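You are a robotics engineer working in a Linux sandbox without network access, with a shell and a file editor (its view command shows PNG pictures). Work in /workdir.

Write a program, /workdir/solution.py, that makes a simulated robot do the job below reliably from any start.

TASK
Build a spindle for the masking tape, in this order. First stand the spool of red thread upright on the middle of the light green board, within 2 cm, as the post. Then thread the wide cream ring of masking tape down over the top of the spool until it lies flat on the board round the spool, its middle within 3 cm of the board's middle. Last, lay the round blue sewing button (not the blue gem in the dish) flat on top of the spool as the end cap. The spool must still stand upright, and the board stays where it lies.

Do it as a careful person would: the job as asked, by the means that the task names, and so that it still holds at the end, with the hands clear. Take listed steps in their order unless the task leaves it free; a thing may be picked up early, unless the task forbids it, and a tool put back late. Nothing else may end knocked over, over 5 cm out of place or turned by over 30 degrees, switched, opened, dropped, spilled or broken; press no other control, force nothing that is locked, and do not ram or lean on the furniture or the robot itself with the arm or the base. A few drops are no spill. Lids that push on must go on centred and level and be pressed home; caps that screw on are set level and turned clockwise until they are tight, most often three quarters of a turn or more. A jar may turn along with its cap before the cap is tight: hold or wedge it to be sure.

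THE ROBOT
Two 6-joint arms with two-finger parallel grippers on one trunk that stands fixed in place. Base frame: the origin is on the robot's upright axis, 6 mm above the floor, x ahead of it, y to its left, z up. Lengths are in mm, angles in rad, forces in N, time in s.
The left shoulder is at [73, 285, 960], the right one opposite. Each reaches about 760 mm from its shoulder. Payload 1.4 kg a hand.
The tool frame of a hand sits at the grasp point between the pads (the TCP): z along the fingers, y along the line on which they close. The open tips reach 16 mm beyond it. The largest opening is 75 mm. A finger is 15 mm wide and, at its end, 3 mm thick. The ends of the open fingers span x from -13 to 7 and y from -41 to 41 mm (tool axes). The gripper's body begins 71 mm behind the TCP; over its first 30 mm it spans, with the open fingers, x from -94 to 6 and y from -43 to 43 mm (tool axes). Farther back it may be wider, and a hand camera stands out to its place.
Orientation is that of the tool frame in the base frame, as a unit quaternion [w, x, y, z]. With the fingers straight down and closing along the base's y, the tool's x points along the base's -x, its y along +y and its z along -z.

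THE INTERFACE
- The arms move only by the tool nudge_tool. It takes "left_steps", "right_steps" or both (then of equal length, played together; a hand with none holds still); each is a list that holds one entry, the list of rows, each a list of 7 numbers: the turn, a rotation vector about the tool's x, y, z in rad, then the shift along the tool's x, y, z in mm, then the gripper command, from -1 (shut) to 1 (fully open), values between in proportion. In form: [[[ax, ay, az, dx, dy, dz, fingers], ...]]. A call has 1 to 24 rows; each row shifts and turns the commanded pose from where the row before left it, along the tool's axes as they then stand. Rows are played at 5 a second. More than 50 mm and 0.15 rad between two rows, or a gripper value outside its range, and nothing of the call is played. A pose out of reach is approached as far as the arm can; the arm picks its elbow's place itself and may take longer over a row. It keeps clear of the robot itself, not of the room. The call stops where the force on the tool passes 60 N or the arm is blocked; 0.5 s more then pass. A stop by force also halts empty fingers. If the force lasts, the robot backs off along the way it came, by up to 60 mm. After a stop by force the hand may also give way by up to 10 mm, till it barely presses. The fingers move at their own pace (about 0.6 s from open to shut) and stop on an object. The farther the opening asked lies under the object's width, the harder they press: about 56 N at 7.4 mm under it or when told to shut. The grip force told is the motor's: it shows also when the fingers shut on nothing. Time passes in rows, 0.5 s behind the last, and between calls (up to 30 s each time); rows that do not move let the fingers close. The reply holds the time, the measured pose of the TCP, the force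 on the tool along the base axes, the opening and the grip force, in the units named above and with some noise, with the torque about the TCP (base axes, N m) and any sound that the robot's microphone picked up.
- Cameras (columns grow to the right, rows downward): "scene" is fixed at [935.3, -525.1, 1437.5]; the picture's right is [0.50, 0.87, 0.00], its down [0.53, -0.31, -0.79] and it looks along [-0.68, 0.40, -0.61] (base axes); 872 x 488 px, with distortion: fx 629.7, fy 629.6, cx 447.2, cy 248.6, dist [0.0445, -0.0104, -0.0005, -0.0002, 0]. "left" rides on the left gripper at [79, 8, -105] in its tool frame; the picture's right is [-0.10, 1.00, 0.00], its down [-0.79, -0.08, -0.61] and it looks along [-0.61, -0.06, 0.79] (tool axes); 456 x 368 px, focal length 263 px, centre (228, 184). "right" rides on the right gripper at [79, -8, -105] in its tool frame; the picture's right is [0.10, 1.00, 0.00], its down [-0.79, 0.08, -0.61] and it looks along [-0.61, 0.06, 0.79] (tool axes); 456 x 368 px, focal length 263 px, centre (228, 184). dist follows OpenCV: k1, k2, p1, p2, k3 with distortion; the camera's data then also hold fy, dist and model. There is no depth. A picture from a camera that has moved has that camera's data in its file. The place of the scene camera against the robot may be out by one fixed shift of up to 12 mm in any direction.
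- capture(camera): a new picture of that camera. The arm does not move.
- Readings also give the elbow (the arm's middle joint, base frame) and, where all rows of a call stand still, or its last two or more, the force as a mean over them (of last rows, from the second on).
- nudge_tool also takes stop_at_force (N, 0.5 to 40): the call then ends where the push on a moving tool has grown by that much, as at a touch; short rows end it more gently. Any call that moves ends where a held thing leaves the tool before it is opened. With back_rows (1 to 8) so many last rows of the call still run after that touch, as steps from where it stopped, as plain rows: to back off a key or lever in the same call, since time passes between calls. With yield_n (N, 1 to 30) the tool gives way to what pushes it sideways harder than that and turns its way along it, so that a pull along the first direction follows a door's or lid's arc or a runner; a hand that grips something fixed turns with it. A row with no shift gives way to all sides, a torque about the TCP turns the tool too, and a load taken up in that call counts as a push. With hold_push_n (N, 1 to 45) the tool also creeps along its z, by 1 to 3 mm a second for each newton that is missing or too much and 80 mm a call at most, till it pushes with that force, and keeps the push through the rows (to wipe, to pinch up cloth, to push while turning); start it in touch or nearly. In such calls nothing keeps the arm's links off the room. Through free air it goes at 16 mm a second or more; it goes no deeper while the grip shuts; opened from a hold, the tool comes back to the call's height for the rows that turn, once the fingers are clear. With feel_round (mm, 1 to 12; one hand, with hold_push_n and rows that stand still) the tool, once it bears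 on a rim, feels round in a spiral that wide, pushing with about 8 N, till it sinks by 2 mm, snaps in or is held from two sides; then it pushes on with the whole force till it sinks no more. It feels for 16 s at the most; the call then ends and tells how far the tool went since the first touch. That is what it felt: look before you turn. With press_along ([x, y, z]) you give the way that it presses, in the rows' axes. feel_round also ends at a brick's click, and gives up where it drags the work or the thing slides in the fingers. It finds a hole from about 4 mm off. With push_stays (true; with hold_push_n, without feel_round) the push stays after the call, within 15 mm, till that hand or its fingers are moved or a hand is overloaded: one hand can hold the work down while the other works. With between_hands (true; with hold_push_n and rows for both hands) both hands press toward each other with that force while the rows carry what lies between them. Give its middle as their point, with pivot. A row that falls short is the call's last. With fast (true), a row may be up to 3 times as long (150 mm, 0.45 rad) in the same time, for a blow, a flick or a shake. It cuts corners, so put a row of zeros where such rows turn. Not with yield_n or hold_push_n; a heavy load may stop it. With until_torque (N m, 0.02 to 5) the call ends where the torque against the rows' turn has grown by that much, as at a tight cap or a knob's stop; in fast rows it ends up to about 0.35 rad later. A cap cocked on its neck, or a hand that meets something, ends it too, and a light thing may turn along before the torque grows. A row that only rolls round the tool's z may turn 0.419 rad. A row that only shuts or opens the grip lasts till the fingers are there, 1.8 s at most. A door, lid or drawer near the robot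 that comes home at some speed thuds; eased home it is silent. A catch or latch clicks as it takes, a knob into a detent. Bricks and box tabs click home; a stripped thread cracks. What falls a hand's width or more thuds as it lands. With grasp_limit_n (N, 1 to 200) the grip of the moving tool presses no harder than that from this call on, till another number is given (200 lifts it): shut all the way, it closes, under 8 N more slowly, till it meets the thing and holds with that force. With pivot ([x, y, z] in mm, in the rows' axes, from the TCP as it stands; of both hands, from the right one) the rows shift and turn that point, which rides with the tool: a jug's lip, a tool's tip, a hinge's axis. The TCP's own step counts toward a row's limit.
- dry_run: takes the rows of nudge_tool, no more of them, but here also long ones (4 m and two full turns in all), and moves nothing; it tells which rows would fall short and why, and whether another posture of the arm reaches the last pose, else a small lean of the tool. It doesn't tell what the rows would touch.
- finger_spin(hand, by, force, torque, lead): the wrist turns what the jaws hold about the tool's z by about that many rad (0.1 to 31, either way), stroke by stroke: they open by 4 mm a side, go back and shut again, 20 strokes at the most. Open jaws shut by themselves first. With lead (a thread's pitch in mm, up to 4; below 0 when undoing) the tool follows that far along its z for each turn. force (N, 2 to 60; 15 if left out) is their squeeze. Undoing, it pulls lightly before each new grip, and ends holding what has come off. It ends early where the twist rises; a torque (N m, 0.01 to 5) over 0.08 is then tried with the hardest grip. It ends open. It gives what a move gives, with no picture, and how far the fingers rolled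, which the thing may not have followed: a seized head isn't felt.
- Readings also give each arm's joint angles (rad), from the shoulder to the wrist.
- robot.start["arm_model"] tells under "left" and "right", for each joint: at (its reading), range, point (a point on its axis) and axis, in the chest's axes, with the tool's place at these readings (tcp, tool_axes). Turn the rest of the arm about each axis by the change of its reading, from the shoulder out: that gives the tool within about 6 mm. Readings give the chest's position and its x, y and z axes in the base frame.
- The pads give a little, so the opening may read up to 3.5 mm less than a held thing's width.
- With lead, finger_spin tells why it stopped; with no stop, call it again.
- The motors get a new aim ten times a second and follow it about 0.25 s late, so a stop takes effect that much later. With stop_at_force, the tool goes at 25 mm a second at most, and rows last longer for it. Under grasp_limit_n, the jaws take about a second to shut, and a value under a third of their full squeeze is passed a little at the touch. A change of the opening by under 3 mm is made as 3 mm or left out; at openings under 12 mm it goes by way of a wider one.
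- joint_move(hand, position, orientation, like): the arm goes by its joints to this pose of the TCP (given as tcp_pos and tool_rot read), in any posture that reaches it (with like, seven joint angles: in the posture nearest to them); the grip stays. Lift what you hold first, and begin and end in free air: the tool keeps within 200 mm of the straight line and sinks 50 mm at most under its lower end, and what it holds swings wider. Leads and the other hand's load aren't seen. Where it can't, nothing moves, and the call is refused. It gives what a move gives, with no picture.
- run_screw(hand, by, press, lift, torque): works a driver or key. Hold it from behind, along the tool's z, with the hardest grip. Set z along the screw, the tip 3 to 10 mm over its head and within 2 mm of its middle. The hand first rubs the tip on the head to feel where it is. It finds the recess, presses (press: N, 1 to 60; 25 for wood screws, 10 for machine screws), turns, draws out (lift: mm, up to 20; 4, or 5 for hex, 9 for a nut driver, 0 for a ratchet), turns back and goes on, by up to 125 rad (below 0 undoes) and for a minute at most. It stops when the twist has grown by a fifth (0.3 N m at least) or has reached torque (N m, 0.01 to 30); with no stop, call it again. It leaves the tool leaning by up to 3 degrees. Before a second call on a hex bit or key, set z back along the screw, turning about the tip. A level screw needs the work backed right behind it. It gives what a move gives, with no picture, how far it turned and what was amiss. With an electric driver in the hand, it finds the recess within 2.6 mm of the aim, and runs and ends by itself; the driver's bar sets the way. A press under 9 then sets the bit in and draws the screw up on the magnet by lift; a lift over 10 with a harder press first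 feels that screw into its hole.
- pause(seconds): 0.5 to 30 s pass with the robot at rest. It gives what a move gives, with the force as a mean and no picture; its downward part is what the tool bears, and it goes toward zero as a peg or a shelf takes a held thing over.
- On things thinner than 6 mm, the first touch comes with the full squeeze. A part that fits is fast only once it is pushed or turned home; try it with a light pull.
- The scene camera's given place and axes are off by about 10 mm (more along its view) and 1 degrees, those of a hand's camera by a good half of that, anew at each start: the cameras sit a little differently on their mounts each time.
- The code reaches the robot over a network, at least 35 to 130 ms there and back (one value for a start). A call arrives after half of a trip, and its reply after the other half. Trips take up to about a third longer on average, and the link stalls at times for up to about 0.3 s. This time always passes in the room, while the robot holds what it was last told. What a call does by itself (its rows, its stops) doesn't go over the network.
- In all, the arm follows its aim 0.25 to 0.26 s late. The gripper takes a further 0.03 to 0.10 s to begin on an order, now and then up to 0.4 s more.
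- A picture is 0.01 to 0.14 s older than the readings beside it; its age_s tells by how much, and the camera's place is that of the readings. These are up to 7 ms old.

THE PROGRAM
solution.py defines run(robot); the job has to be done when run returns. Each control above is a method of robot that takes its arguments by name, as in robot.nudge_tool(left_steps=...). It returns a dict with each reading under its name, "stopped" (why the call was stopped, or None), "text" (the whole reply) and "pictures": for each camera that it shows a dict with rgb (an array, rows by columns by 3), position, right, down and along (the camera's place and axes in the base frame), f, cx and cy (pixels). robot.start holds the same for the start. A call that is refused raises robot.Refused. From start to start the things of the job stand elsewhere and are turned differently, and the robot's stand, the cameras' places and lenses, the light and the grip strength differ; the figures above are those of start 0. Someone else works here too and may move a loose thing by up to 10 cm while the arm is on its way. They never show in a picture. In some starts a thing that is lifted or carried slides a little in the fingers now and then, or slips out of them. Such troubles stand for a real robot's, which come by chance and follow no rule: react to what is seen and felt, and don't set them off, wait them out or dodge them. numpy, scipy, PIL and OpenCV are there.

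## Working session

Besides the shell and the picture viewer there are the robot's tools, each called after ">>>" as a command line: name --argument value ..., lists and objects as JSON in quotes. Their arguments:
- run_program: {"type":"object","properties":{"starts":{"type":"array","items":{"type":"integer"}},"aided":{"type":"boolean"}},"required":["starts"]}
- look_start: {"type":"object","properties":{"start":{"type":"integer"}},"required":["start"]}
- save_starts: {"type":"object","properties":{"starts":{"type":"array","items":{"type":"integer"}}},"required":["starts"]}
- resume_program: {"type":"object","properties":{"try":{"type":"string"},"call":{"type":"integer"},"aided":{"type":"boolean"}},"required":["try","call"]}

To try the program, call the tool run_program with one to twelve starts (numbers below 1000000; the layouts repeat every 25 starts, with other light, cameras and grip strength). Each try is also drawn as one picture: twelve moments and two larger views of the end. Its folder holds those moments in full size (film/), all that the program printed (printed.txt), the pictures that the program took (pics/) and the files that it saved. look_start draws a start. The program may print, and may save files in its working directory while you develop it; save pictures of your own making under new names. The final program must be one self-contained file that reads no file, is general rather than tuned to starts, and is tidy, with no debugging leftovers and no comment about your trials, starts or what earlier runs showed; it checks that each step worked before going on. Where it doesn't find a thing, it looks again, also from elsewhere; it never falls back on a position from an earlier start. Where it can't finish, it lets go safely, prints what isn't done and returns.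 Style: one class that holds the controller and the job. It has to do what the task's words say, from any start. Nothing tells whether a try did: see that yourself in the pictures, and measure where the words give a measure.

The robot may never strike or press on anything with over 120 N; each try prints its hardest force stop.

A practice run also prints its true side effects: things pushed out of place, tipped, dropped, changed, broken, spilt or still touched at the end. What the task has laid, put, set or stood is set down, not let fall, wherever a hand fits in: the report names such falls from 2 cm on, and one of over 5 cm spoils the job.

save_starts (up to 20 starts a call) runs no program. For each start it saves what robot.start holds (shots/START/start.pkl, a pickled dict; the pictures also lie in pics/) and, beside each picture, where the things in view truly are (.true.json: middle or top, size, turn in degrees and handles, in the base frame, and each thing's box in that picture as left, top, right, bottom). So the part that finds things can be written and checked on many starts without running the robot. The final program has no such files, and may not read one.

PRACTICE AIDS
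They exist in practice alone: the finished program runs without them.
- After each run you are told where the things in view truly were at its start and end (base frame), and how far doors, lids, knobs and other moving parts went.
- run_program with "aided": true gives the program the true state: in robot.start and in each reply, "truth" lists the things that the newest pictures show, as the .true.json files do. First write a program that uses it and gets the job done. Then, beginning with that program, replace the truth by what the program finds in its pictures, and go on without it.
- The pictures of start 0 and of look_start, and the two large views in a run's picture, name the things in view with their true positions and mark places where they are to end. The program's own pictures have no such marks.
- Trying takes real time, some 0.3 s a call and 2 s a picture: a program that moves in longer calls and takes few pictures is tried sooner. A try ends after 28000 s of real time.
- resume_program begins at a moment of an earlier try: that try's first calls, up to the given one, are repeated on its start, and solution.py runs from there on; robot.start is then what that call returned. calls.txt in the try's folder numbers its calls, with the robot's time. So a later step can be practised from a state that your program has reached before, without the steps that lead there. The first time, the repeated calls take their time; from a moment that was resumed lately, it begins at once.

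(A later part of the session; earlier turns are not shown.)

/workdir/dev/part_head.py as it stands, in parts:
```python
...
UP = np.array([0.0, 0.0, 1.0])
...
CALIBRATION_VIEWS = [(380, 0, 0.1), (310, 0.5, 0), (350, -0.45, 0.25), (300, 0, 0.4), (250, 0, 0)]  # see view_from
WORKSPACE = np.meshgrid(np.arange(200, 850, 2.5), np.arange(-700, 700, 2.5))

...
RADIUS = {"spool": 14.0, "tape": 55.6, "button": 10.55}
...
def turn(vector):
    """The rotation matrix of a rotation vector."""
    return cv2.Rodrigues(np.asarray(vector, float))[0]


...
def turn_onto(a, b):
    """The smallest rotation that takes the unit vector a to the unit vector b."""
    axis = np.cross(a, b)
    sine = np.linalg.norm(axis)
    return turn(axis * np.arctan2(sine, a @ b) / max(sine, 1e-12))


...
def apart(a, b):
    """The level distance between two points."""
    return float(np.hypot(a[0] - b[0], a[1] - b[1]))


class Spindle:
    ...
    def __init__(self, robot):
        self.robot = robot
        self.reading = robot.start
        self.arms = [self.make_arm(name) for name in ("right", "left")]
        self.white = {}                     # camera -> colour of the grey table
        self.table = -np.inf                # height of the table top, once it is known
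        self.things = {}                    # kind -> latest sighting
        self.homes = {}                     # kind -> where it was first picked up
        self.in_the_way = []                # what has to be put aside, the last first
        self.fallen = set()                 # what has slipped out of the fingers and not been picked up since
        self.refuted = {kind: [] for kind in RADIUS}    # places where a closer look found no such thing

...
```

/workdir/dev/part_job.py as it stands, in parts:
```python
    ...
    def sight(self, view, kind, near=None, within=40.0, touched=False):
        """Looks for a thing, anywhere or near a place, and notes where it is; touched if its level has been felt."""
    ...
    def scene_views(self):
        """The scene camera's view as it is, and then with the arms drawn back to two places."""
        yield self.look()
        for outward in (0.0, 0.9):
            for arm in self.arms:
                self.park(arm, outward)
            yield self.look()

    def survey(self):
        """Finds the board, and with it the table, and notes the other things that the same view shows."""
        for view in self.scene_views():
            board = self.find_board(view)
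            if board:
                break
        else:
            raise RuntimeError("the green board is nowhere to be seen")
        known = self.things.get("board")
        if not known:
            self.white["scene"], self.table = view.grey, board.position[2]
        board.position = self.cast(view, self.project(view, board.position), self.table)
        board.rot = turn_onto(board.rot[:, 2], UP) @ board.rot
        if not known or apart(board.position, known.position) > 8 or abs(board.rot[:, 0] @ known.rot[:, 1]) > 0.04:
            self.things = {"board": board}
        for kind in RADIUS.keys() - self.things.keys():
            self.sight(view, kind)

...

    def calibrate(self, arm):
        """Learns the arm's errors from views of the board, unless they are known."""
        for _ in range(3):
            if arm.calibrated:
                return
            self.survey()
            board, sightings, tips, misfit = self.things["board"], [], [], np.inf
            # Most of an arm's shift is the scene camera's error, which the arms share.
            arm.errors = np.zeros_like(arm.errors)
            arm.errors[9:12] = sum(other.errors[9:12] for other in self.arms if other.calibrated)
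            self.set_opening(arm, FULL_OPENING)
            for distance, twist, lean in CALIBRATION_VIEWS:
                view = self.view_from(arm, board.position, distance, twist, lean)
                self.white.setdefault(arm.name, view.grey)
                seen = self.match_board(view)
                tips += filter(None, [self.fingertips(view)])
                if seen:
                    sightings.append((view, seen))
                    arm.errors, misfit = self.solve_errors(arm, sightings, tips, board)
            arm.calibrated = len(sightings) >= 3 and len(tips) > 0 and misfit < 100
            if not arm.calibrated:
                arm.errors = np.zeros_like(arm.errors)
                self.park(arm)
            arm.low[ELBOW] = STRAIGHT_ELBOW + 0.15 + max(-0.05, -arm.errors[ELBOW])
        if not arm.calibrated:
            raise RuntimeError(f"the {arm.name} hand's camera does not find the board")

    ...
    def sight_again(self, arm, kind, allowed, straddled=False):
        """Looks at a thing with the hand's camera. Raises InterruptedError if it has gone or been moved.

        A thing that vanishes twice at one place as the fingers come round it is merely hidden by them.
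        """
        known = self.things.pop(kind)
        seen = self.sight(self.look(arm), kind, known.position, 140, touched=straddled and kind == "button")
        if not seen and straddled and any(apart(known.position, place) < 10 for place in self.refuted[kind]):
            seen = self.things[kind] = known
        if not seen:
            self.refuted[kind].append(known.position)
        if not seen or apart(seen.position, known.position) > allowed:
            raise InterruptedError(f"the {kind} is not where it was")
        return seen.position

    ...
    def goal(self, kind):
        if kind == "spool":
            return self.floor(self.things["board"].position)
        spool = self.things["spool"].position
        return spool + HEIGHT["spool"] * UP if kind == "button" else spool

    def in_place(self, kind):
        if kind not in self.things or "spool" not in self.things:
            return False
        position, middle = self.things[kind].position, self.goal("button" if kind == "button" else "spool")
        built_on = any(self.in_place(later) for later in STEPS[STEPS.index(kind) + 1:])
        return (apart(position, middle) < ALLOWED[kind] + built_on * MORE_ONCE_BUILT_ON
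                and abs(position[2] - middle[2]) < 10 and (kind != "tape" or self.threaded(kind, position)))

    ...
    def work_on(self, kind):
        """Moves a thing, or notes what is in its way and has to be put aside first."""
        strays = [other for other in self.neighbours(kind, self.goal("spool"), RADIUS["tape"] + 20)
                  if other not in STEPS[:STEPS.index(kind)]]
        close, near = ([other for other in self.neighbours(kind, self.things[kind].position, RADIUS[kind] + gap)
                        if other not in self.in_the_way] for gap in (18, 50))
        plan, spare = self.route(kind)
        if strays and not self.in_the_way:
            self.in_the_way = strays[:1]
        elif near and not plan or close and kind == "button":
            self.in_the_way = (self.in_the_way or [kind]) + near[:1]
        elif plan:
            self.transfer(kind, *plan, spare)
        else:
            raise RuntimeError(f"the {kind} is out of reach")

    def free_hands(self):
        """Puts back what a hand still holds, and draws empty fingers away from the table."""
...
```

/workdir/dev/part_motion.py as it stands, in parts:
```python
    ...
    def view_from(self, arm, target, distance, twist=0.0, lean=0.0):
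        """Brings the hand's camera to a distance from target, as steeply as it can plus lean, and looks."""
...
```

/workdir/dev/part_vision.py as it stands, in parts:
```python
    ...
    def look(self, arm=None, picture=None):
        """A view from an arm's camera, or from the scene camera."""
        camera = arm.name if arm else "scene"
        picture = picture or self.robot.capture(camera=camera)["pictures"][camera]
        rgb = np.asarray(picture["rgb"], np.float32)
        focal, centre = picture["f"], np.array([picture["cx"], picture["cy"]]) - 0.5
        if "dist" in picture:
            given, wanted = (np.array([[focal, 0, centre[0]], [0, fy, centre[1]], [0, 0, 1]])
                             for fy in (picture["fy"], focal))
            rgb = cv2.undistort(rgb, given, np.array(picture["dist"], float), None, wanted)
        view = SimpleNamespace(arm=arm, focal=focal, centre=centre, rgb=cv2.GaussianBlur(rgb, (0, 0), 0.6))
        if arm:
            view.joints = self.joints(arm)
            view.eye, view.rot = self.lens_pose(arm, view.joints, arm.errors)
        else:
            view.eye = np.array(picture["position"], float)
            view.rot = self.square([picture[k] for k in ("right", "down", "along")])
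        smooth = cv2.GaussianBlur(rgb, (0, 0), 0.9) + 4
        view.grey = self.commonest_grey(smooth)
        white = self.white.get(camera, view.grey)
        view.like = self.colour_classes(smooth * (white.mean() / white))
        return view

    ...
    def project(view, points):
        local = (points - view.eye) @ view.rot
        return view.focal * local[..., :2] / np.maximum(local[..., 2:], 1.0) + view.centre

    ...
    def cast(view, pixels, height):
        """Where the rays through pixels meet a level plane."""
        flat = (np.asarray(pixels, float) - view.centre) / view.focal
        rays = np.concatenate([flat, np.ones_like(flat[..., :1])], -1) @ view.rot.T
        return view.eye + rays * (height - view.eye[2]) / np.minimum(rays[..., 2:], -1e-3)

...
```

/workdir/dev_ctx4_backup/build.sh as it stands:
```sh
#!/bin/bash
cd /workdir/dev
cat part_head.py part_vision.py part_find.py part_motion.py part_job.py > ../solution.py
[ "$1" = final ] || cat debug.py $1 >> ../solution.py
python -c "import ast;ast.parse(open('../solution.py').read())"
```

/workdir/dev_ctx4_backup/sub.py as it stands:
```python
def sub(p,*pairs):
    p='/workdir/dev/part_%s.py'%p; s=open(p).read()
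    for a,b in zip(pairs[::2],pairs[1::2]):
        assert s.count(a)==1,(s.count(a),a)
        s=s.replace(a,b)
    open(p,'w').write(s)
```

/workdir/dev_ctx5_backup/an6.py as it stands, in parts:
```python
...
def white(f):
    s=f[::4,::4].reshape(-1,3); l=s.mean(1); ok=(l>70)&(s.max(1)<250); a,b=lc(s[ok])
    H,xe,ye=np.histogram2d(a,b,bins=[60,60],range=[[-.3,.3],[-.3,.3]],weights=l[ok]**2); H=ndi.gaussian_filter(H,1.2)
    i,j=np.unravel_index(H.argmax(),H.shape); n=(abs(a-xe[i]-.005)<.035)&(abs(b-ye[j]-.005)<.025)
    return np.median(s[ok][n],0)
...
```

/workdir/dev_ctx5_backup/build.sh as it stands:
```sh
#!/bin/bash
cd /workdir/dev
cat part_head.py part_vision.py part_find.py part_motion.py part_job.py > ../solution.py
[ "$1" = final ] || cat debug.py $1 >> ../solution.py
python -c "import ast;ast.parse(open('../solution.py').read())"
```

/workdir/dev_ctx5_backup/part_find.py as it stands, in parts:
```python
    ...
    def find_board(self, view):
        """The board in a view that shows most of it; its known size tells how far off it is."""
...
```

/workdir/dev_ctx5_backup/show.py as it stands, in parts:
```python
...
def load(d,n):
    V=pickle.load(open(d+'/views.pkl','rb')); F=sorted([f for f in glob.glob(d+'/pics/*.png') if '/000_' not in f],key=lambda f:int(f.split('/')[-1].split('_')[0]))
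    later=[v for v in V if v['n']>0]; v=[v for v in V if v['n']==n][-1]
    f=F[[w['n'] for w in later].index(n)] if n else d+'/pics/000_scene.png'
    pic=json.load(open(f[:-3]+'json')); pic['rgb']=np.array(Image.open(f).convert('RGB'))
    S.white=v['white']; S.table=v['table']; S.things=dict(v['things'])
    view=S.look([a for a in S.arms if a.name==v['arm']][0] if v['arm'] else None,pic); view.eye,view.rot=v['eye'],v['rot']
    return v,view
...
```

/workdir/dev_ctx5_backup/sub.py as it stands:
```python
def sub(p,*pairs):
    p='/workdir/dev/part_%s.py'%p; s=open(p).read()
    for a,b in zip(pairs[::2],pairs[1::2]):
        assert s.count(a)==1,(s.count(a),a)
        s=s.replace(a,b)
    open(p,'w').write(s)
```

View /tmp/m.png

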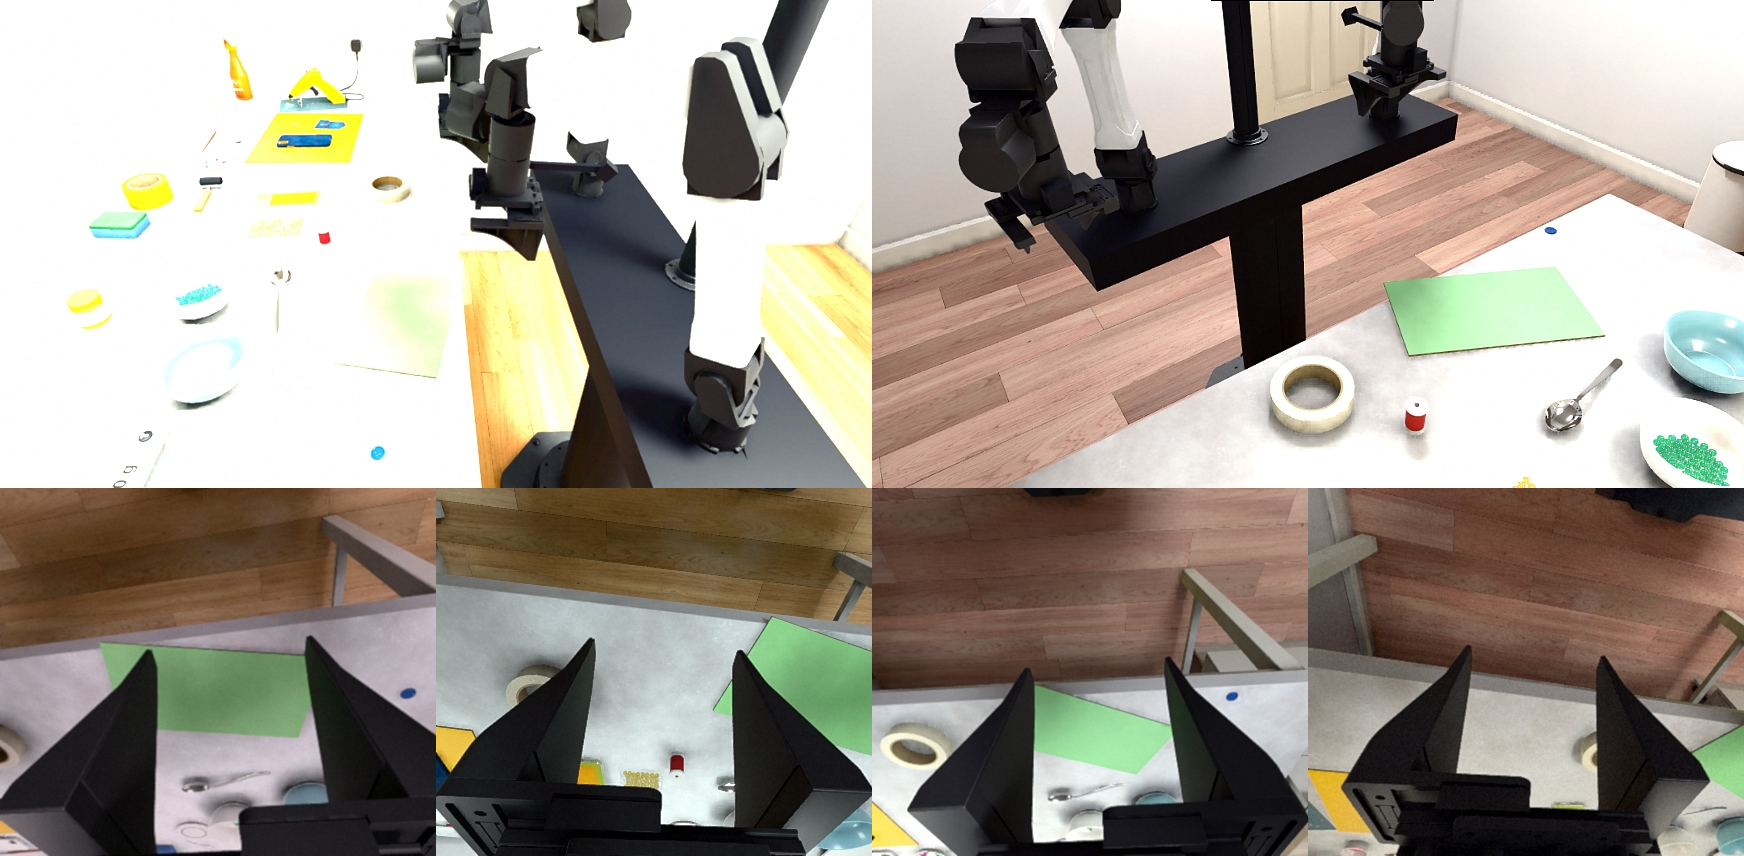

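```bash
cd /workdir; cat > /tmp/e.py <<'EOF'
exec(open('/workdir/dev/sub.py').read())
sub('head',
'''WORKSPACE = np''','''SWEEP = [(500, 0.55), (470, 0.05), (470, -0.4), (650, -0.3), (650, 0.1), (650, 0.5)]    # reach and inward bearing
WORKSPACE = np''',
'''        self.table = -np.inf ''','''        self.scene_serves = True            # whether the scene camera is the one that tells where the board is
        self.table = -np.inf ''',
'''# places where a closer look found no such thing''','''# places of sightings that have led nowhere''')
s=open('/workdir/dev/part_job.py').read()
a=s.index('    def survey(self):'); b=s.index('    def calibrate(self, arm):')
s=s[:a]+'''    def hand_views(self, arm, distance):
        """Views of a hand's camera that cover the board, once it is known, and the table within the arm's reach."""
        base, inward = arm.points[0], -np.sign(arm.points[0][1])
        targets = [base + turn(UP * inward * bearing) @ [reach, 0, -120] for reach, bearing in SWEEP]
        if arm.calibrated:
            targets = [self.goal("spool"), *map(self.floor, targets)]
        for target in targets:
            yield self.view_from(arm, target, distance)

    def board_views(self):
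        """Views that may show the whole board. All places are reckoned from the one that the arms are calibrated to."""
        if self.scene_serves:
            yield from self.scene_views()
        for arm in [arm for arm in self.arms if arm.calibrated] or self.arms:
            if not arm.calibrated:
                self.scene_serves, self.things = False, {}
            yield from self.hand_views(arm, 420)

    def survey(self):
        """Finds the board, and with it the table, and notes the other things that the same view shows."""
        for view in self.board_views():
            board = self.find_board(view)
            if board:
                break
        else:
            raise RuntimeError("the green board is nowhere to be seen")
        self.white.setdefault(view.camera, view.grey)
        known = self.things.get("board")
        if not known:
            self.table = board.position[2]
        board.position = self.cast(view, self.project(view, board.position), self.table)
        board.rot = turn_onto(board.rot[:, 2], UP) @ board.rot
        if not known or apart(board.position, known.position) > 8 or abs(board.rot[:, 0] @ known.rot[:, 1]) > 0.04:
            self.things = {"board": board}
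        for kind in RADIUS.keys() - self.things.keys():
            self.sight(view, kind)

    def search(self, kind):
        """Looks for a thing with the scene camera, and then over the table with the hand cameras."""
        if any(self.sight(view, kind) for view in self.scene_views()):
            return
        for arm in self.arms:
            self.calibrate(arm)
            if any(self.sight(view, kind) for view in self.hand_views(arm, 300)):
                return
        if kind != "button" or kind not in self.homes or not self.in_place("tape"):
            raise RuntimeError(f"the {kind} is nowhere to be seen")
        self.in_the_way = ["button", "tape"]        # the ring can hide a button that has fallen into it

    def refute(self, kind, place):
        """Notes that a sighting has led nowhere. True if one at this place has done so before."""
        self.refuted[kind].append(place)
        return any(apart(place, earlier) < 10 for earlier in self.refuted[kind][:-1])

'''+s[b:]
open('/workdir/dev/part_job.py','w').write(s)
sub('job',
'''        if not seen and straddled and any(apart(known.position, place) < 10 for place in self.refuted[kind]):
            seen = self.things[kind] = known
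        if not seen:
            self.refuted[kind].append(known.position)
''','''        if not seen and self.refute(kind, known.position) and straddled:
            seen = self.things[kind] = known
''',
'''        else:
            raise RuntimeError(f"the {kind} is out of reach")
''','''        elif self.refute(kind, self.things.pop(kind).position):
            raise RuntimeError(f"the {kind} is out of reach")
        else:
            for arm in self.arms:
                self.calibrate(arm)
''',
'''        """Moves a thing, or notes what is in its way and has to be put aside first."""''',
'''        """Moves a thing, or notes what has to be put aside first. One that seems out of reach is looked for anew."""''',
'self.white.setdefault(arm.name, view.grey)','self.white.setdefault(view.camera, view.grey)')
sub('vision','view = SimpleNamespace(arm=arm, focal=focal,','view = SimpleNamespace(arm=arm, camera=camera, focal=focal,')
EOF
python /tmp/e.py; dev/build.sh; awk 'length>120{print FILENAME": "FNR}' dev/part_*.py; python - <<'EOF'
import pickle
st=pickle.load(open('/workdir/shots/1087/start.pkl','rb')); print(st['arm_model']['right']['point'][:2], st['chest position'])
EOF
```

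```text
dev/part_vision.py: 13
[[60.0, -300.0, -40.9], [79.8, -297.0, 0.0]] [0.1, 0.1, 960.3]
```

>>> run_program --starts '[1087,1053,1007,1075,1081,500013,500086,1033,1062,500034,1008,500089]' --aided true

```text
start 1087: the program ran to its end; ended at 247 s after 184 calls; force stops 0; side effects: none; picture: runs/026_start1087/film.png
truly, at the start (base frame, mm): thread spool middle [640.0, -211.0, 811.0], turned 103.0 degrees; small green backdrop board middle [460.0, -8.0, 792.0], turned -102.0 degrees; masking tape middle [519.0, -430.0, 802.0], turned -89.0 degrees; button middle [490.0, 278.0, 792.0], turned 118.0 degrees
truly, at the end (base frame, mm): thread spool middle [464.0, -5.0, 815.0], turned 132.0 degrees; small green backdrop board middle [460.0, -8.0, 792.0], turned -102.0 degrees; masking tape middle [464.0, 0.0, 806.0], turned -28.0 degrees; button middle [464.0, -5.0, 839.0], turned 97.0 degrees
truly, parts that move: rubber roll turns from 0 (shut) to 360 (open) degrees: 0 at the start, 0 to 0 on the way, 0 at the end; kitchen scale tare button slides from 0 (shut) to 2 (open) mm: -0 at the start, -0 to -0 on the way, -0 at the end
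Trying again: the tape slipped out of the fingers
The spindle is built.
calls 184 real 281

start 1053: the program ran to its end; ended at 189 s after 152 calls; force stops 0; side effects: none; picture: runs/026_start1053/film.png
truly, at the start (base frame, mm): thread spool middle [670.0, -219.0, 804.0], turned 30.0 degrees; small green backdrop board middle [582.0, 36.0, 784.0], turned -121.0 degrees; masking tape middle [551.0, -293.0, 795.0], turned 41.0 degrees; button middle [516.0, 297.0, 784.0], turned 70.0 degrees
truly, at the end (base frame, mm): thread spool middle [584.0, 37.0, 808.0], turned 56.0 degrees; small green backdrop board middle [582.0, 36.0, 784.0], turned -121.0 degrees; masking tape middle [586.0, 46.0, 799.0], turned 75.0 degrees; button middle [586.0, 36.0, 831.0], turned 45.0 degrees
truly, parts that move: rubber roll turns from 0 (shut) to 360 (open) degrees: 0 at the start, 0 to 0 on the way, 0 at the end; kitchen scale tare button slides from 0 (shut) to 2 (open) mm: -0 at the start, -0 to -0 on the way, -0 at the end
The spindle is built.
calls 152 real 212

start 1007: the program ran to its end; ended at 255 s after 183 calls; force stops 0; side effects: none; picture: runs/026_start1007/film.png
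truly, at the start (base frame, mm): thread spool middle [632.0, -377.0, 806.0], turned -156.0 degrees; small green backdrop board middle [557.0, -24.0, 787.0], turned -96.0 degrees; masking tape middle [503.0, -264.0, 797.0], turned -1.0 degrees; button middle [573.0, 251.0, 787.0], turned -108.0 degrees
truly, at the end (base frame, mm): thread spool middle [565.0, -20.0, 810.0], turned -121.0 degrees; small green backdrop board middle [557.0, -24.0, 787.0], turned -96.0 degrees; masking tape middle [564.0, -16.0, 801.0], turned 31.0 degrees; button middle [567.0, -21.0, 834.0], turned -137.0 degrees
truly, parts that move: rubber roll turns from 0 (shut) to 360 (open) degrees: 0 at the start, 0 to 0 on the way, 0 at the end; kitchen scale tare button slides from 0 (shut) to 2 (open) mm: -0 at the start, -0 to -0 on the way, -0 at the end
Trying again: the tape slipped out of the fingers
Trying again: the tape is not where it was
The spindle is built.
calls 183 real 279

start 1075: the program ran to its end; ended at 162 s after 128 calls; force stops 0; side effects: none; picture: runs/026_start1075/film.png
truly, at the start (base frame, mm): thread spool middle [489.0, -284.0, 795.0], turned -103.0 degrees; small green backdrop board middle [415.0, -32.0, 776.0], turned 91.0 degrees; masking tape middle [388.0, -383.0, 786.0], turned -162.0 degrees; button middle [399.0, 259.0, 776.0], turned -50.0 degrees; spoon middle [635.0, -27.0, 783.0], turned -86.0 degrees
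truly, at the end (base frame, mm): thread spool middle [415.0, -30.0, 799.0], turned -67.0 degrees; small green backdrop board middle [415.0, -32.0, 776.0], turned 91.0 degrees; masking tape middle [412.0, -24.0, 790.0], turned -107.0 degrees; button middle [415.0, -30.0, 823.0], turned -87.0 degrees; orange tape liner middle [688.0, -433.0, 784.0], its own corners [[636.0, -408.0, 784.0], [636.0, -460.0, 784.0], [741.0, -459.0, 784.0], [740.0, -407.0, 784.0]], 100% lying open; water bead pouch middle [708.0, -319.0, 780.0]
truly, parts that move: kitchen scale tare button slides from 0 (shut) to 2 (open) mm: -0 at the start, -0 to -0 on the way, -0 at the end
The spindle is built.
calls 128 real 181

start 1081: the program ran to its end; ended at 228 s after 175 calls; force stops 0; side effects: none; picture: runs/026_start1081/film.png
truly, at the start (base frame, mm): thread spool middle [722.0, -231.0, 804.0], turned 46.0 degrees; small green backdrop board middle [597.0, 115.0, 785.0], turned -105.0 degrees; masking tape middle [601.0, -281.0, 795.0], turned -166.0 degrees; button middle [618.0, 353.0, 785.0], turned -150.0 degrees
truly, at the end (base frame, mm): thread spool middle [606.0, 122.0, 808.0], turned 99.0 degrees; small green backdrop board middle [597.0, 115.0, 785.0], turned -105.0 degrees; masking tape middle [616.0, 122.0, 799.0], turned -117.0 degrees; button middle [608.0, 121.0, 832.0], turned -175.0 degrees
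truly, parts that move: rubber roll turns from 0 (shut) to 360 (open) degrees: 0 at the start, 0 to 0 on the way, 0 at the end; kitchen scale tare button slides from 0 (shut) to 2 (open) mm: -0 at the start, -0 to -0 on the way, -0 at the end
The spindle is built.
calls 175 real 260

start 500013: the program ran to its end; ended at 160 s after 120 calls; force stops 0; side effects: none; picture: runs/026_start500013/film.png
truly, at the start (base frame, mm): thread spool middle [571.0, -194.0, 800.0], turned -131.0 degrees; small green backdrop board middle [431.0, 89.0, 780.0], turned 105.0 degrees; masking tape middle [425.0, -274.0, 791.0], turned -123.0 degrees; button middle [353.0, 316.0, 780.0], turned 46.0 degrees; spoon middle [616.0, 52.0, 787.0], turned -80.0 degrees; soaking bowl middle [675.0, 224.0, 808.0], turned -88.0 degrees; water bead pouch middle [719.0, -226.0, 784.0]; orange tape liner middle [712.0, -341.0, 789.0], its own corners [[657.0, -322.0, 789.0], [663.0, -373.0, 789.0], [766.0, -361.0, 789.0], [761.0, -310.0, 789.0]], 100% lying open
truly, at the end (base frame, mm): thread spool middle [431.0, 89.0, 804.0], turned -97.0 degrees; small green backdrop board middle [431.0, 89.0, 780.0], turned 105.0 degrees; masking tape middle [428.0, 98.0, 795.0], turned -79.0 degrees; button middle [431.0, 88.0, 827.0], turned 13.0 degrees; soaking bowl middle [675.0, 224.0, 808.0], turned -88.0 degrees
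truly, parts that move: rubber roll turns from 0 (shut) to 360 (open) degrees: 0 at the start, 0 to 0 on the way, 0 at the end; kitchen scale tare button slides from 0 (shut) to 2 (open) mm: -0 at the start, -0 to -0 on the way, -0 at the end
The spindle is built.
calls 120 real 184

start 500086: the program ran to its end; ended at 176 s after 128 calls; force stops 0; side effects: none; picture: runs/026_start500086/film.png
truly, at the start (base frame, mm): thread spool middle [583.0, -101.0, 799.0], turned -8.0 degrees; small green backdrop board middle [468.0, 46.0, 780.0], turned -89.0 degrees; masking tape middle [537.0, -315.0, 790.0], turned 2.0 degrees; button middle [409.0, 305.0, 780.0], turned -12.0 degrees; spoon middle [633.0, 49.0, 787.0], turned -81.0 degrees
truly, at the end (base frame, mm): thread spool middle [470.0, 47.0, 803.0], turned 11.0 degrees; small green backdrop board middle [468.0, 46.0, 780.0], turned -89.0 degrees; masking tape middle [470.0, 55.0, 794.0], turned 47.0 degrees; button middle [470.0, 46.0, 827.0], turned -45.0 degrees; soaking bowl middle [695.0, 220.0, 807.0], turned -89.0 degrees
truly, parts that move: kitchen scale tare button slides from 0 (shut) to 2 (open) mm: -0 at the start, -0 to -0 on the way, -0 at the end
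The spindle is built.
calls 128 real 192

start 1033: the program ran to its end; ended at 270 s after 205 calls; force stops 0; side effects: none; picture: runs/026_start1033/film.png
truly, at the start (base frame, mm): thread spool middle [618.0, -230.0, 795.0], turned -49.0 degrees; small green backdrop board middle [514.0, -8.0, 776.0], turned 94.0 degrees; masking tape middle [542.0, -402.0, 786.0], turned 58.0 degrees; button middle [403.0, 117.0, 776.0], turned -114.0 degrees
truly, at the end (base frame, mm): thread spool middle [519.0, -6.0, 799.0], turned -24.0 degrees; small green backdrop board middle [514.0, -8.0, 776.0], turned 94.0 degrees; masking tape middle [517.0, -3.0, 790.0], turned 111.0 degrees; button middle [521.0, -5.0, 823.0], turned -121.0 degrees
truly, parts that move: rubber roll turns from 0 (shut) to 360 (open) degrees: 0 at the start, 0 to 0 on the way, 0 at the end; kitchen scale tare button slides from 0 (shut) to 2 (open) mm: -0 at the start, -0 to -0 on the way, -0 at the end
Trying again: the button slipped out of the fingers
Trying again: the fingers missed the button
Trying again: the button slipped out of the fingers
The spindle is built.
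calls 205 real 278

start 1062: the program ran to its end; ended at 173 s after 137 calls; force stops 0; side effects: none; picture: runs/026_start1062/film.png
truly, at the start (base frame, mm): thread spool middle [640.0, -211.0, 811.0], turned 103.0 degrees; small green backdrop board middle [460.0, -8.0, 792.0], turned -102.0 degrees; masking tape middle [519.0, -430.0, 802.0], turned -89.0 degrees; button middle [490.0, 278.0, 792.0], turned 118.0 degrees
truly, at the end (base frame, mm): thread spool middle [468.0, -5.0, 815.0], turned 128.0 degrees; small green backdrop board middle [460.0, -8.0, 792.0], turned -102.0 degrees; masking tape middle [467.0, 1.0, 806.0], turned -24.0 degrees; button middle [468.0, -7.0, 839.0], turned 86.0 degrees
truly, parts that move: rubber roll turns from 0 (shut) to 360 (open) degrees: 0 at the start, 0 to 0 on the way, 0 at the end; kitchen scale tare button slides from 0 (shut) to 2 (open) mm: -0 at the start, -0 to -0 on the way, -0 at the end
Trying again: the tape is not where it was
The spindle is built.
calls 137 real 192

start 500034: the program ran to its end; ended at 223 s after 160 calls; force stops 0; side effects: none; picture: runs/026_start500034/film.png
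truly, at the start (base frame, mm): thread spool middle [653.0, -268.0, 803.0], turned 5.0 degrees; small green backdrop board middle [567.0, 23.0, 784.0], turned -107.0 degrees; masking tape middle [517.0, -294.0, 794.0], turned -69.0 degrees; button middle [674.0, 244.0, 783.0], turned 136.0 degrees
truly, at the end (base frame, mm): thread spool middle [571.0, 22.0, 807.0], turned 33.0 degrees; small green backdrop board middle [567.0, 23.0, 784.0], turned -107.0 degrees; masking tape middle [572.0, 26.0, 798.0], turned -20.0 degrees; button middle [573.0, 20.0, 830.0], turned 113.0 degrees
truly, parts that move: rubber roll turns from 0 (shut) to 360 (open) degrees: 0 at the start, 0 to 0 on the way, 0 at the end; kitchen scale tare button slides from 0 (shut) to 2 (open) mm: -0 at the start, -0 to -0 on the way, -0 at the end
Trying again: the tape is not where it was
The spindle is built.
calls 160 real 248

start 1008: the program ran to its end; ended at 159 s after 121 calls; force stops 0; side effects: none; picture: runs/026_start1008/film.png
truly, at the start (base frame, mm): thread spool middle [618.0, -230.0, 795.0], turned -49.0 degrees; small green backdrop board middle [514.0, -8.0, 776.0], turned 94.0 degrees; masking tape middle [542.0, -402.0, 786.0], turned 58.0 degrees; button middle [403.0, 117.0, 776.0], turned -114.0 degrees
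truly, at the end (base frame, mm): thread spool middle [516.0, -7.0, 799.0], turned -25.0 degrees; small green backdrop board middle [514.0, -8.0, 776.0], turned 94.0 degrees; masking tape middle [516.0, 0.0, 790.0], turned 102.0 degrees; button middle [518.0, -6.0, 823.0], turned -95.0 degrees
truly, parts that move: kitchen scale tare button slides from 0 (shut) to 2 (open) mm: -0 at the start, -0 to -0 on the way, -0 at the end; rubber roll turns from 0 (shut) to 360 (open) degrees: 0 at the start, 0 to 0 on the way, 0 at the end
The spindle is built.
calls 121 real 175

start 500089: the program ran to its end; ended at 191 s after 158 calls; force stops 0; side effects: none; picture: runs/026_start500089/film.png
truly, at the start (base frame, mm): thread spool middle [717.0, -208.0, 809.0], turned 16.0 degrees; small green backdrop board middle [551.0, 56.0, 790.0], turned 101.0 degrees; masking tape middle [551.0, -229.0, 800.0], turned -108.0 degrees; button middle [496.0, 271.0, 790.0], turned 17.0 degrees
truly, at the end (base frame, mm): thread spool middle [554.0, 57.0, 813.0], turned 45.0 degrees; small green backdrop board middle [551.0, 56.0, 790.0], turned 101.0 degrees; masking tape middle [557.0, 66.0, 804.0], turned -81.0 degrees; button middle [554.0, 56.0, 837.0], turned -8.0 degrees
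truly, parts that move: rubber roll turns from 0 (shut) to 360 (open) degrees: 0 at the start, 0 to 0 on the way, 0 at the end
The spindle is built.
calls 158 real 218
```

```bash
cd /workdir; cut -c1-170 runs/026_start1087/trace.txt | grep "survey\|fit board\|work_on\|search\|calibrate\|sight(.*<\|XX" | head -60; echo; cut -c1-200 runs/026_start1033/trace.txt | sed -n '/work_on(button/,$p' | grep "work_on(\|XX\|plan(.*(\|!!\|grip(\|check_held\|lower\|sight(.*button\|look" | cut -c1-170 | tail -n +12 | head -70
```

```text
  #0 t0 survey()
    #4 fit board -> <[1956.7 -1456.5 7.4] tilt 9.4 s0.51/0.51> 
    #7 fit board -> <[1885.8 -1359.6 73.0] tilt 10.3 s0.51/0.51> 
    #10 fit board -> <[452.7 15.0 800.4] tilt 4.1 s0.98/0.86> 
    #10 sight(view10, spool) -> <[621.2 -186.4 798.6] tilt 0.0 s0.82/0.82> 
    #10 sight(view10, button) -> <[497.7 332.8 800.0] tilt 0.0 s1.00/1.00> 
#10 t18 work_on(spool)
  #10 t18 calibrate(right)
    #10 t18 survey()
      #12 fit board -> <[453.8 13.1 800.8] tilt 3.9 s0.95/0.83> 
      #12 sight(view12, spool) -> <[622.1 -188.7 798.8] tilt 0.0 s0.80/0.80> 
      #12 sight(view12, button) -> <[499.7 330.0 800.1] tilt 0.0 s1.00/0.96> 
    #15 fit board -> <[449.4 13.7 796.2] tilt 3.9 s0.97/0.78> 
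    #17 fit board -> <[453.6 10.0 798.4] tilt 0.4 s0.98/0.53> 
    #19 fit board -> <[455.2 14.6 803.3] tilt 0.9 s0.97/0.88> 
    #21 fit board -> <[453.2 12.9 797.5] tilt 0.6 s0.93/0.62> 
    #23 fit board -> <[457.5 16.1 804.4] tilt 0.9 s0.99/0.52> 
#23 t32 work_on(spool)
    #26 sight(view26, spool, [622.1 -188.7 798.8], 140, touched=False) -> <[632.1 -194.0 795.4] tilt 0.0 s0.83/0.83> 
    #28 sight(view28, spool, [632.1 -194.0 795.4], 140, touched=False) -> <[630.5 -193.8 791.0] tilt 0.0 s0.90/0.90> 
    #31 sight(view31, spool, [630.5 -193.8 791.0], 140, touched=False) -> <[629.0 -192.1 789.9] tilt 0.0 s0.92/0.90> 
      #36 fit board -> <[449.9 14.0 794.3] tilt 0.3 s0.88/0.25> 
      #47 fit board -> <[453.9 12.1 802.9] tilt 0.3 s0.99/0.45> 
    #47 sight(view47, spool, [453.8 13.1 804.8]) -> <[458.7 17.5 805.0] tilt 0.0 s0.83/0.83> 
#47 t65 search(tape)
  #53 t76 calibrate(right)
  #60 sight(view60, tape) -> <[517.7 -412.0 808.7] tilt 0.0 s0.94/0.93> 
#60 t86 work_on(tape)
    #63 sight(view63, tape, [517.7 -412.0 808.7], 140, touched=False) -> <[518.4 -414.0 805.4] tilt 0.0 s0.86/0.85> 
    #65 sight(view65, tape, [518.4 -414.0 805.4], 140, touched=False) -> <[517.5 -413.6 803.3] tilt 0.0 s0.94/0.89> 
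    #69 sight(view69, tape, [517.5 -413.6 803.3], 140, touched=False) -> <[517.0 -411.8 802.7] tilt 0.0 s0.87/0.67> 
      XX #71 move InterruptedError('the tape slipped out of the fingers')
  #73 t105 survey()
    #75 fit board -> <[457.3 12.5 807.6] tilt 0.2 s0.97/0.81> 
#75 t109 search(tape)
  #81 t119 calibrate(right)
  #88 sight(view88, tape) -> <[503.5 -410.6 808.3] tilt 0.0 s0.94/0.88> 
#88 t130 work_on(tape)
    #91 sight(view91, tape, [503.5 -410.6 808.3], 140, touched=False) -> <[503.7 -412.1 806.0] tilt 0.0 s0.90/0.89> 
    #93 sight(view93, tape, [503.7 -412.1 806.0], 140, touched=False) -> <[502.7 -411.3 804.1] tilt 0.0 s0.91/0.85> 
    #96 sight(view96, tape, [502.7 -411.3 804.1], 140, touched=False) -> <[502.2 -410.5 803.7] tilt 0.0 s0.87/0.62> 
      #101 fit board -> <[455.0 11.6 797.8] tilt 0.5 s0.52/0.10> 
    #101 sight(view101, spool, [458.7 17.5 804.8], within=20) -> <[457.8 14.3 804.7] tilt 0.0 s0.88/0.88> 
      #119 fit board -> <[455.8 10.4 801.7] tilt 0.3 s1.00/0.44> 
    #119 sight(view119, spool, [453.8 13.1 804.8]) -> <[458.9 17.6 805.0] tilt 0.0 s0.83/0.83> 
    #119 sight(view119, tape, [458.9 17.6 805.0]) -> <[457.6 22.0 805.5] tilt 0.0 s0.97/0.96> 
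#119 t170 work_on(button)
  #119 t170 calibrate(left)
    #119 t170 survey()
      #121 fit board -> <[456.8 14.3 807.8] tilt 0.3 s0.97/0.80> 
    #125 fit board -> <[454.2 33.3 814.7] tilt 0.8 s0.89/0.78> 
    #127 fit board -> <[457.3 14.0 806.6] tilt 0.6 s0.92/0.87> 
    #129 fit board -> <[454.7 13.6 798.4] tilt 1.4 s0.90/0.68> 
    #131 fit board -> <[460.0 7.7 800.3] tilt 0.5 s0.90/0.72> 
    #133 fit board -> <[454.9 14.1 800.4] tilt 0.3 s0.94/0.55> 
      #135 fit board -> <[454.1 12.6 801.3] tilt 0.6 s0.93/0.54> 
    #135 sight(view135, spool, [453.8 13.1 804.8]) -> <[460.4 17.4 804.8] tilt 0.0 s0.81/0.80> 
    #135 sight(view135, tape, [460.4 17.4 804.8]) -> <[459.1 22.8 805.5] tilt 0.0 s0.94/0.94> 
#135 t190 work_on(button)
    #138 sight(view138, button, [499.7 330.0 800.1], 140, touched=False) -> <[481.7 303.5 799.4] tilt 0.0 s1.00/1.00> 

    #94 sight(view94, button, [405.1 107.4 779.8], 140, touched=True) -> <[403.6 108.5 779.8] tilt 0.0 s0.92/0.72> 
    #95 grip(right, 18.00) -> 20.70 
      !! 96 stopped in row 6 (right hand): the held thing left the tool; the commanded pose is now the measured one ["right joints allow a turn about the tool's z of: [1.
      XX #96 move InterruptedError('the button slipped out of the fingers')
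    #99 look -> view99 spool[524.6 -18.2 782.5] t0 tape[522.6 -15.2 782.5] t0 button[406.6 102.8 779.3] t0
    #99 sight(view99, button) -> <[407.3 103.6 779.0] tilt 0.0 s1.00/1.00> 
#99 t137 work_on(button)
  #99 plan(button, [407.3 103.6 779.0], [525.1 -17.2 826.2]) -> (right, 0.38, 1.00) 
    #102 look -> view102 spool[524.6 -18.2 782.5] t0 tape[522.6 -15.2 782.5] t0 button[406.6 102.8 779.3] t0
    #102 sight(view102, button, [407.3 103.6 779.0], 140, touched=False) -> <[404.6 106.5 779.2] tilt 0.0 s1.00/1.00> 
    #104 look -> view104 spool[524.6 -18.2 782.5] t0 tape[522.6 -15.2 782.5] t0 button[406.6 102.8 779.3] t0
    #104 sight(view104, button, [404.6 106.5 779.2], 140, touched=False) -> <[405.9 105.7 778.5] tilt 0.0 s0.90/0.90> 
    #118 lower(right, 795.58, patience=5) -> None calls 5 at [405.0 108.5 800.3] F [-3.7, -5.0, 0.4] lag [-0.002 -0.002 0.011 -0.015 -0.002 -0.002]
    #119 look -> view119 spool[524.6 -18.2 782.5] t0 tape[522.6 -15.2 782.5] t0 button[406.6 102.8 779.3] t0
    #119 sight(view119, button, [405.9 105.7 783.2], 140, touched=True) -> <[398.4 105.2 783.0] tilt 0.0 s0.92/0.87> 
    #128 lower(right, 800.05, patience=5) -> None calls 7 at [398.0 101.4 798.9] F [-2.2, -4.8, -0.4] lag [0.002 -0.001 0.002 -0.009 0.000 -0.000]
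    #129 look -> view129 spool[524.6 -18.2 782.5] t0 tape[522.6 -15.2 782.5] t0 button[406.6 102.8 779.3] t0
    #129 sight(view129, button, [398.4 105.2 781.8], 140, touched=True) -> <[399.7 105.6 781.6] tilt 0.0 s0.97/0.79> 
    #130 grip(right, 18.00) -> 0.00 
    XX #130 pick InterruptedError('the fingers missed the button')
    #133 look -> view133 spool[524.6 -18.2 782.5] t0 tape[522.6 -15.2 782.5] t0 button[406.6 102.8 779.3] t0
#133 t178 work_on(button)
  #133 plan(button, [399.7 105.6 781.6], [525.1 -17.2 826.2]) -> (right, 0.38, 1.00) 
    #136 look -> view136 spool[524.6 -18.2 782.5] t0 tape[522.6 -15.2 782.5] t0 button[406.6 102.8 779.3] t0
    #136 sight(view136, button, [399.7 105.6 781.6], 140, touched=False) -> <[405.7 104.7 781.5] tilt 0.0 s1.00/1.00> 
    #138 look -> view138 spool[524.6 -18.2 782.5] t0 tape[522.6 -15.2 782.5] t0 button[406.6 102.8 779.3] t0
    #138 sight(view138, button, [405.7 104.7 781.5], 140, touched=False) -> <[400.4 106.5 781.6] tilt 0.0 s0.92/0.92> 
    #144 lower(right, 798.73, patience=5) -> None calls 4 at [401.8 110.7 798.4] F [2.5, 2.6, 0.8] lag [0.002 -0.008 0.011 -0.004 -0.000 -0.001]
    #145 look -> view145 spool[524.6 -18.2 782.5] t0 tape[522.6 -15.2 782.5] t0 button[406.6 102.8 779.3] t0
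    #145 sight(view145, button, [400.4 106.5 781.3], 140, touched=True) -> <[401.2 105.7 781.2] tilt 0.0 s0.85/0.80> 
    #152 lower(right, 798.31, patience=5) -> None calls 5 at [398.7 104.2 797.7] F [0.6, 0.2, 0.4] lag [0.002 -0.006 -0.001 -0.001 -0.000 0.001]
    #153 look -> view153 spool[524.6 -18.2 782.5] t0 tape[522.6 -15.2 782.5] t0 button[406.6 102.8 779.3] t0
    #153 sight(view153, button, [401.2 105.7 780.6], 140, touched=True) -> <[402.8 106.3 780.6] tilt 0.0 s0.98/0.83> 
    #159 lower(right, 797.64, patience=5) -> None calls 5 at [402.3 107.3 797.8] F [-2.2, -3.5, -0.5] lag [0.002 -0.004 0.003 -0.008 -0.000 -0.001]
    #160 look -> view160 spool[524.6 -18.2 782.5] t0 tape[522.6 -15.2 782.5] t0 button[406.6 102.8 779.3] t0
    #160 sight(view160, button, [402.8 106.3 780.7], 140, touched=True) -> <[402.7 105.5 780.7] tilt 0.0 s0.89/0.74> 
    #161 grip(right, 18.00) -> 20.70 
      #163 look -> view163 spool[524.6 -18.2 782.5] t0 tape[522.6 -15.2 782.5] t0 button[406.6 106.8 813.3] t0
    #163 check_held(right) -> view163 tool [6.9 0.1 16.2] world <[402.4 109.6 815.0] tilt 1.2> w 20.7
      !! 164 stopped in row 7 (right hand): the held thing left the tool; the commanded pose is now the measured one ["right joints allow a turn about the tool's z of: [1
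      XX #164 travel InterruptedError('the button slipped out of the fingers')
    #167 look -> view167 spool[524.6 -18.2 782.5] t0 tape[522.6 -15.2 782.5] t0 button[432.6 88.8 783.3] t0
    #167 sight(view167, button) -> <[430.1 91.9 779.0] tilt 0.0 s1.00/1.00> 
#167 t221 work_on(button)
  #167 plan(button, [430.1 91.9 779.0], [525.1 -17.2 826.2]) -> (right, 0.38, 1.00) 
    #170 look -> view170 spool[524.6 -18.2 782.5] t0 tape[522.6 -15.2 782.5] t0 button[432.6 88.8 783.3] t0
    #170 sight(view170, button, [430.1 91.9 779.0], 140, touched=False) -> <[430.7 95.0 779.6] tilt 0.0 s0.96/0.96> 
    #172 look -> view172 spool[524.6 -18.2 782.5] t0 tape[522.6 -15.2 782.5] t0 button[432.6 88.8 783.3] t0
    #172 sight(view172, button, [430.7 95.0 779.6], 140, touched=False) -> <[429.8 93.5 781.2] tilt 0.0 s0.98/0.98> 
    #181 lower(right, 798.29, patience=5) -> None calls 4 at [429.4 93.3 802.5] F [1.8, 2.2, 0.4] lag [0.003 -0.002 0.006 -0.007 0.002 0.002]
    #182 look -> view182 spool[524.6 -18.2 782.5] t0 tape[522.6 -15.2 782.5] t0 button[432.6 88.8 783.3] t0
    #182 sight(view182, button, [429.8 93.5 785.4], 140, touched=True) -> <[427.7 89.9 785.4] tilt 0.0 s1.00/0.85> 
    #188 lower(right, 802.45, patience=5) -> None calls 5 at [427.3 90.8 801.0] F [0.9, 0.5, -0.2] lag [0.001 -0.004 -0.002 -0.000 0.000 0.000]
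    #189 look -> view189 spool[524.6 -18.2 782.5] t0 tape[522.6 -15.2 782.5] t0 button[432.6 88.8 783.3] t0
    #189 sight(view189, button, [427.7 89.9 784.0], 140, touched=True) -> <[428.3 90.6 783.9] tilt 0.0 s1.00/0.65> 
    #190 grip(right, 18.00) -> 20.70 
      #192 look -> view192 spool[524.6 -18.2 782.5] t0 tape[522.6 -15.2 782.5] t0 button[433.6 90.8 822.3] t0
    #192 check_held(right) -> view192 tool [5.3 0.0 16.1] world <[429.3 92.6 823.6] tilt 0.8> w 20.7
      #194 look -> view194 spool[524.6 -18.2 782.5] t0 tape[522.6 -15.2 782.5] t0 button[529.6 -16.2 855.3] t1
    #194 check_held(right) -> view194 tool [5.1 0.1 16.5] world <[526.8 -14.3 854.2] tilt 0.4> w 20.7
      #196 look -> view196 spool[524.6 -18.2 782.5] t0 tape[522.6 -15.2 782.5] t0 button[524.6 -19.2 832.3] t1
    #196 check_held(right) -> view196 tool [4.9 0.1 16.8] world <[523.6 -17.2 833.1] tilt 2.2> w 20.7
      #200 look -> view200 spool[524.6 -18.2 782.5] t0 tape[522.6 -15.2 782.5] t0 button[526.6 -17.2 826.3] t0
    #200 check_held(right) -> view200 tool [4.8 0.1 16.8] world <[525.9 -17.1 828.2] tilt 1.5> w 20.7
    #204 look -> view204 spool[524.6 -18.2 782.5] t0 tape[522.6 -15.2 782.5] t0 button[526.6 -17.2 826.3] t0
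    #204 sight(view204, button, [525.1 -17.0 826.1]) -> <[527.4 -16.5 826.0] tilt 0.0 s0.94/0.94> 
```

```bash
cd /workdir; cut -c1-200 runs/026_start1081/trace.txt | sed -n '/stand_spool/,/work_on(tape/p' | grep -v settle;  cut -c1-200 runs/026_start1081/trace.txt | sed -n '/thread_tape/,/work_on(button/p' | grep -v settle
```

```text
  #41 t57 stand_spool(right)
    #43 travel(right, [562.1 103.8 844.8], R(p52.0), clearance=16, pace=18) -> None calls 2 err [2.3 1.5 9.7]
      #44 look -> view44 spool[570.8 105.6 826.7] t3 tape[569.8 -289.4 778.7] t0 button[586.8 344.6 779.5] t0
      #44 fit spool -> <[570.1 110.4 825.7] tilt 10.3 s0.97/0.44> 
    #44 check_held(right) -> view44 tool [18.5 0.3 23.4] world <[570.1 110.4 825.7] tilt 10.3> w 26.0
      #44 fit board -> <[563.2 109.4 776.2] tilt 0.3 s1.00/0.30> 
    #44 true_up(view44) -> True 
    #46 move(right, [560.5 101.9 822.2], R(p52.0), tolerance=4) -> None calls 2 err [0.051 -0.349 -2.904]
      #47 look -> view47 spool[564.8 104.6 787.7] t2 tape[569.8 -289.4 778.7] t0 button[586.8 344.6 779.5] t0
      #47 fit spool -> <[568.7 108.5 790.7] tilt 14.6 s1.00/0.60> 
    #47 check_held(right) -> view47 tool [15.8 0.3 26.1] world <[568.7 108.5 790.7] tilt 14.6> w 26.0
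      #49 move(right, [560.4 101.9 811.6], R(p50.9), pace=4) -> None calls 1 err [1.3 1.0 4.1]
    #53 lower(right, 812.55) -> None calls 5 at [566.7 104.3 815.5] F [-3.0, -2.8, 2.2] lag [0.005 0.002 -0.013 0.012 0.001 0.000]
      #55 move(right, [537.0 83.0 850.2], R(p54.3)) -> None calls 1 err [1.030 0.521 0.028]
  #55 t77 inspect(right, (spool))
    #56 move(right, [532.1 78.7 869.2], R(p54.2), pace=15) -> None calls 1 err [0.406 0.501 0.675]
    #57 travel(right, [500.0 64.5 877.9], R(p41.7), pace=40) -> None calls 1 err [0.456 0.112 -0.899]
    #58 look -> view58 spool[571.8 111.6 782.7] t0 tape[569.8 -289.4 778.7] t0 button[586.8 344.6 779.5] t0
      #58 fit board -> <[566.7 107.1 781.6] tilt 0.2 s0.93/0.54> 
    #58 true_up(view58) -> True 
    #58 sight(view58, spool, [565.8 106.6 783.2]) -> <[573.4 112.2 783.7] tilt 0.0 s0.93/0.93> 
#58 t80 work_on(tape)
  #107 t148 thread_tape(left)
    #108 travel(left, [541.2 50.5 838.4], R(p34.0), clearance=16, pace=18) -> None calls 1 err [-2.2 1.0 -6.5]
      #109 look -> view109 spool[574.8 113.6 782.7] t0 tape[520.8 11.6 808.7] t2 button[586.8 344.6 779.5] t0
      #109 fit tape -> <[520.1 9.5 810.1] tilt 1.9 s0.89/0.67> 
    #109 check_held(left) -> view109 tool [9.4 -45.9 19.7] world <[520.1 9.5 810.1] tilt 1.9> w 18.2
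      #109 fit board -> <[564.3 105.0 779.2] tilt 0.5 s0.36/0.05> 
    #109 true_up(view109) -> False 
    #109 sight(view109, spool, [573.7 111.0 783.2], within=20) -> <[575.2 111.6 783.6] tilt 0.0 s0.92/0.92> 
    #111 move(left, [541.3 50.3 872.4], R(p34.1), tolerance=4) -> None calls 2 err [-1.8 1.2 -3.3]
    #114 move(left, [586.1 161.3 873.2], R(p34.1), tolerance=5, pace=14) -> None calls 3 err [-1.0 1.1 -5.1]
    #115 move(left, [586.1 161.3 815.2], R(p34.1), tolerance=4) -> None calls 1 err [-1.028 0.300 2.005]
      #116 look -> view116 spool[574.8 113.6 782.7] t0 tape[577.8 117.6 788.7] t6 button[586.8 344.6 779.5] t0
      #116 fit tape -> <[573.9 117.6 801.5] tilt 9.3 s0.41/0.27> 
    #116 check_held(left) -> view116 tool [9.4 -45.9 19.7] world <[576.6 116.4 795.6] tilt 0.5> w 17.2
      #117 move(left, [585.1 161.6 804.2], R(p34.1), pace=4) -> None calls 1 err [5.9 -2.3 8.4]
    #120 lower(left, 805.20) -> None calls 4 at [591.0 159.7 809.4] F [-1.4, -0.4, 0.7] lag [-0.002 -0.001 0.002 -0.006 0.002 -0.003]
      #122 move(left, [565.9 166.9 853.8], R(p37.2)) -> None calls 1 err [3.9 -0.9 4.8]
  #122 t168 inspect(left, (spool, tape))
    #123 move(left, [566.6 166.9 869.2], R(p38.3), pace=15) -> None calls 1 err [0.850 -0.409 2.135]
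    #124 travel(left, [512.8 118.1 896.0], R(p25.7), pace=40) -> None calls 1 err [-0.3 0.0 6.4]
    #125 look -> view125 spool[574.8 113.6 782.7] t0 tape[584.8 113.6 782.7] t0 button[586.8 344.6 779.5] t0
      #125 fit board -> <[564.8 106.1 777.5] tilt 0.1 s0.85/0.44> 
    #125 true_up(view125) -> True 
    #125 sight(view125, spool, [565.8 106.6 783.2]) -> <[575.6 113.4 783.1] tilt 0.0 s0.87/0.85> 
    #125 sight(view125, tape, [575.6 113.4 783.1]) -> <[584.5 113.8 784.1] tilt 0.0 s0.95/0.94> 
#125 t171 work_on(button)
```

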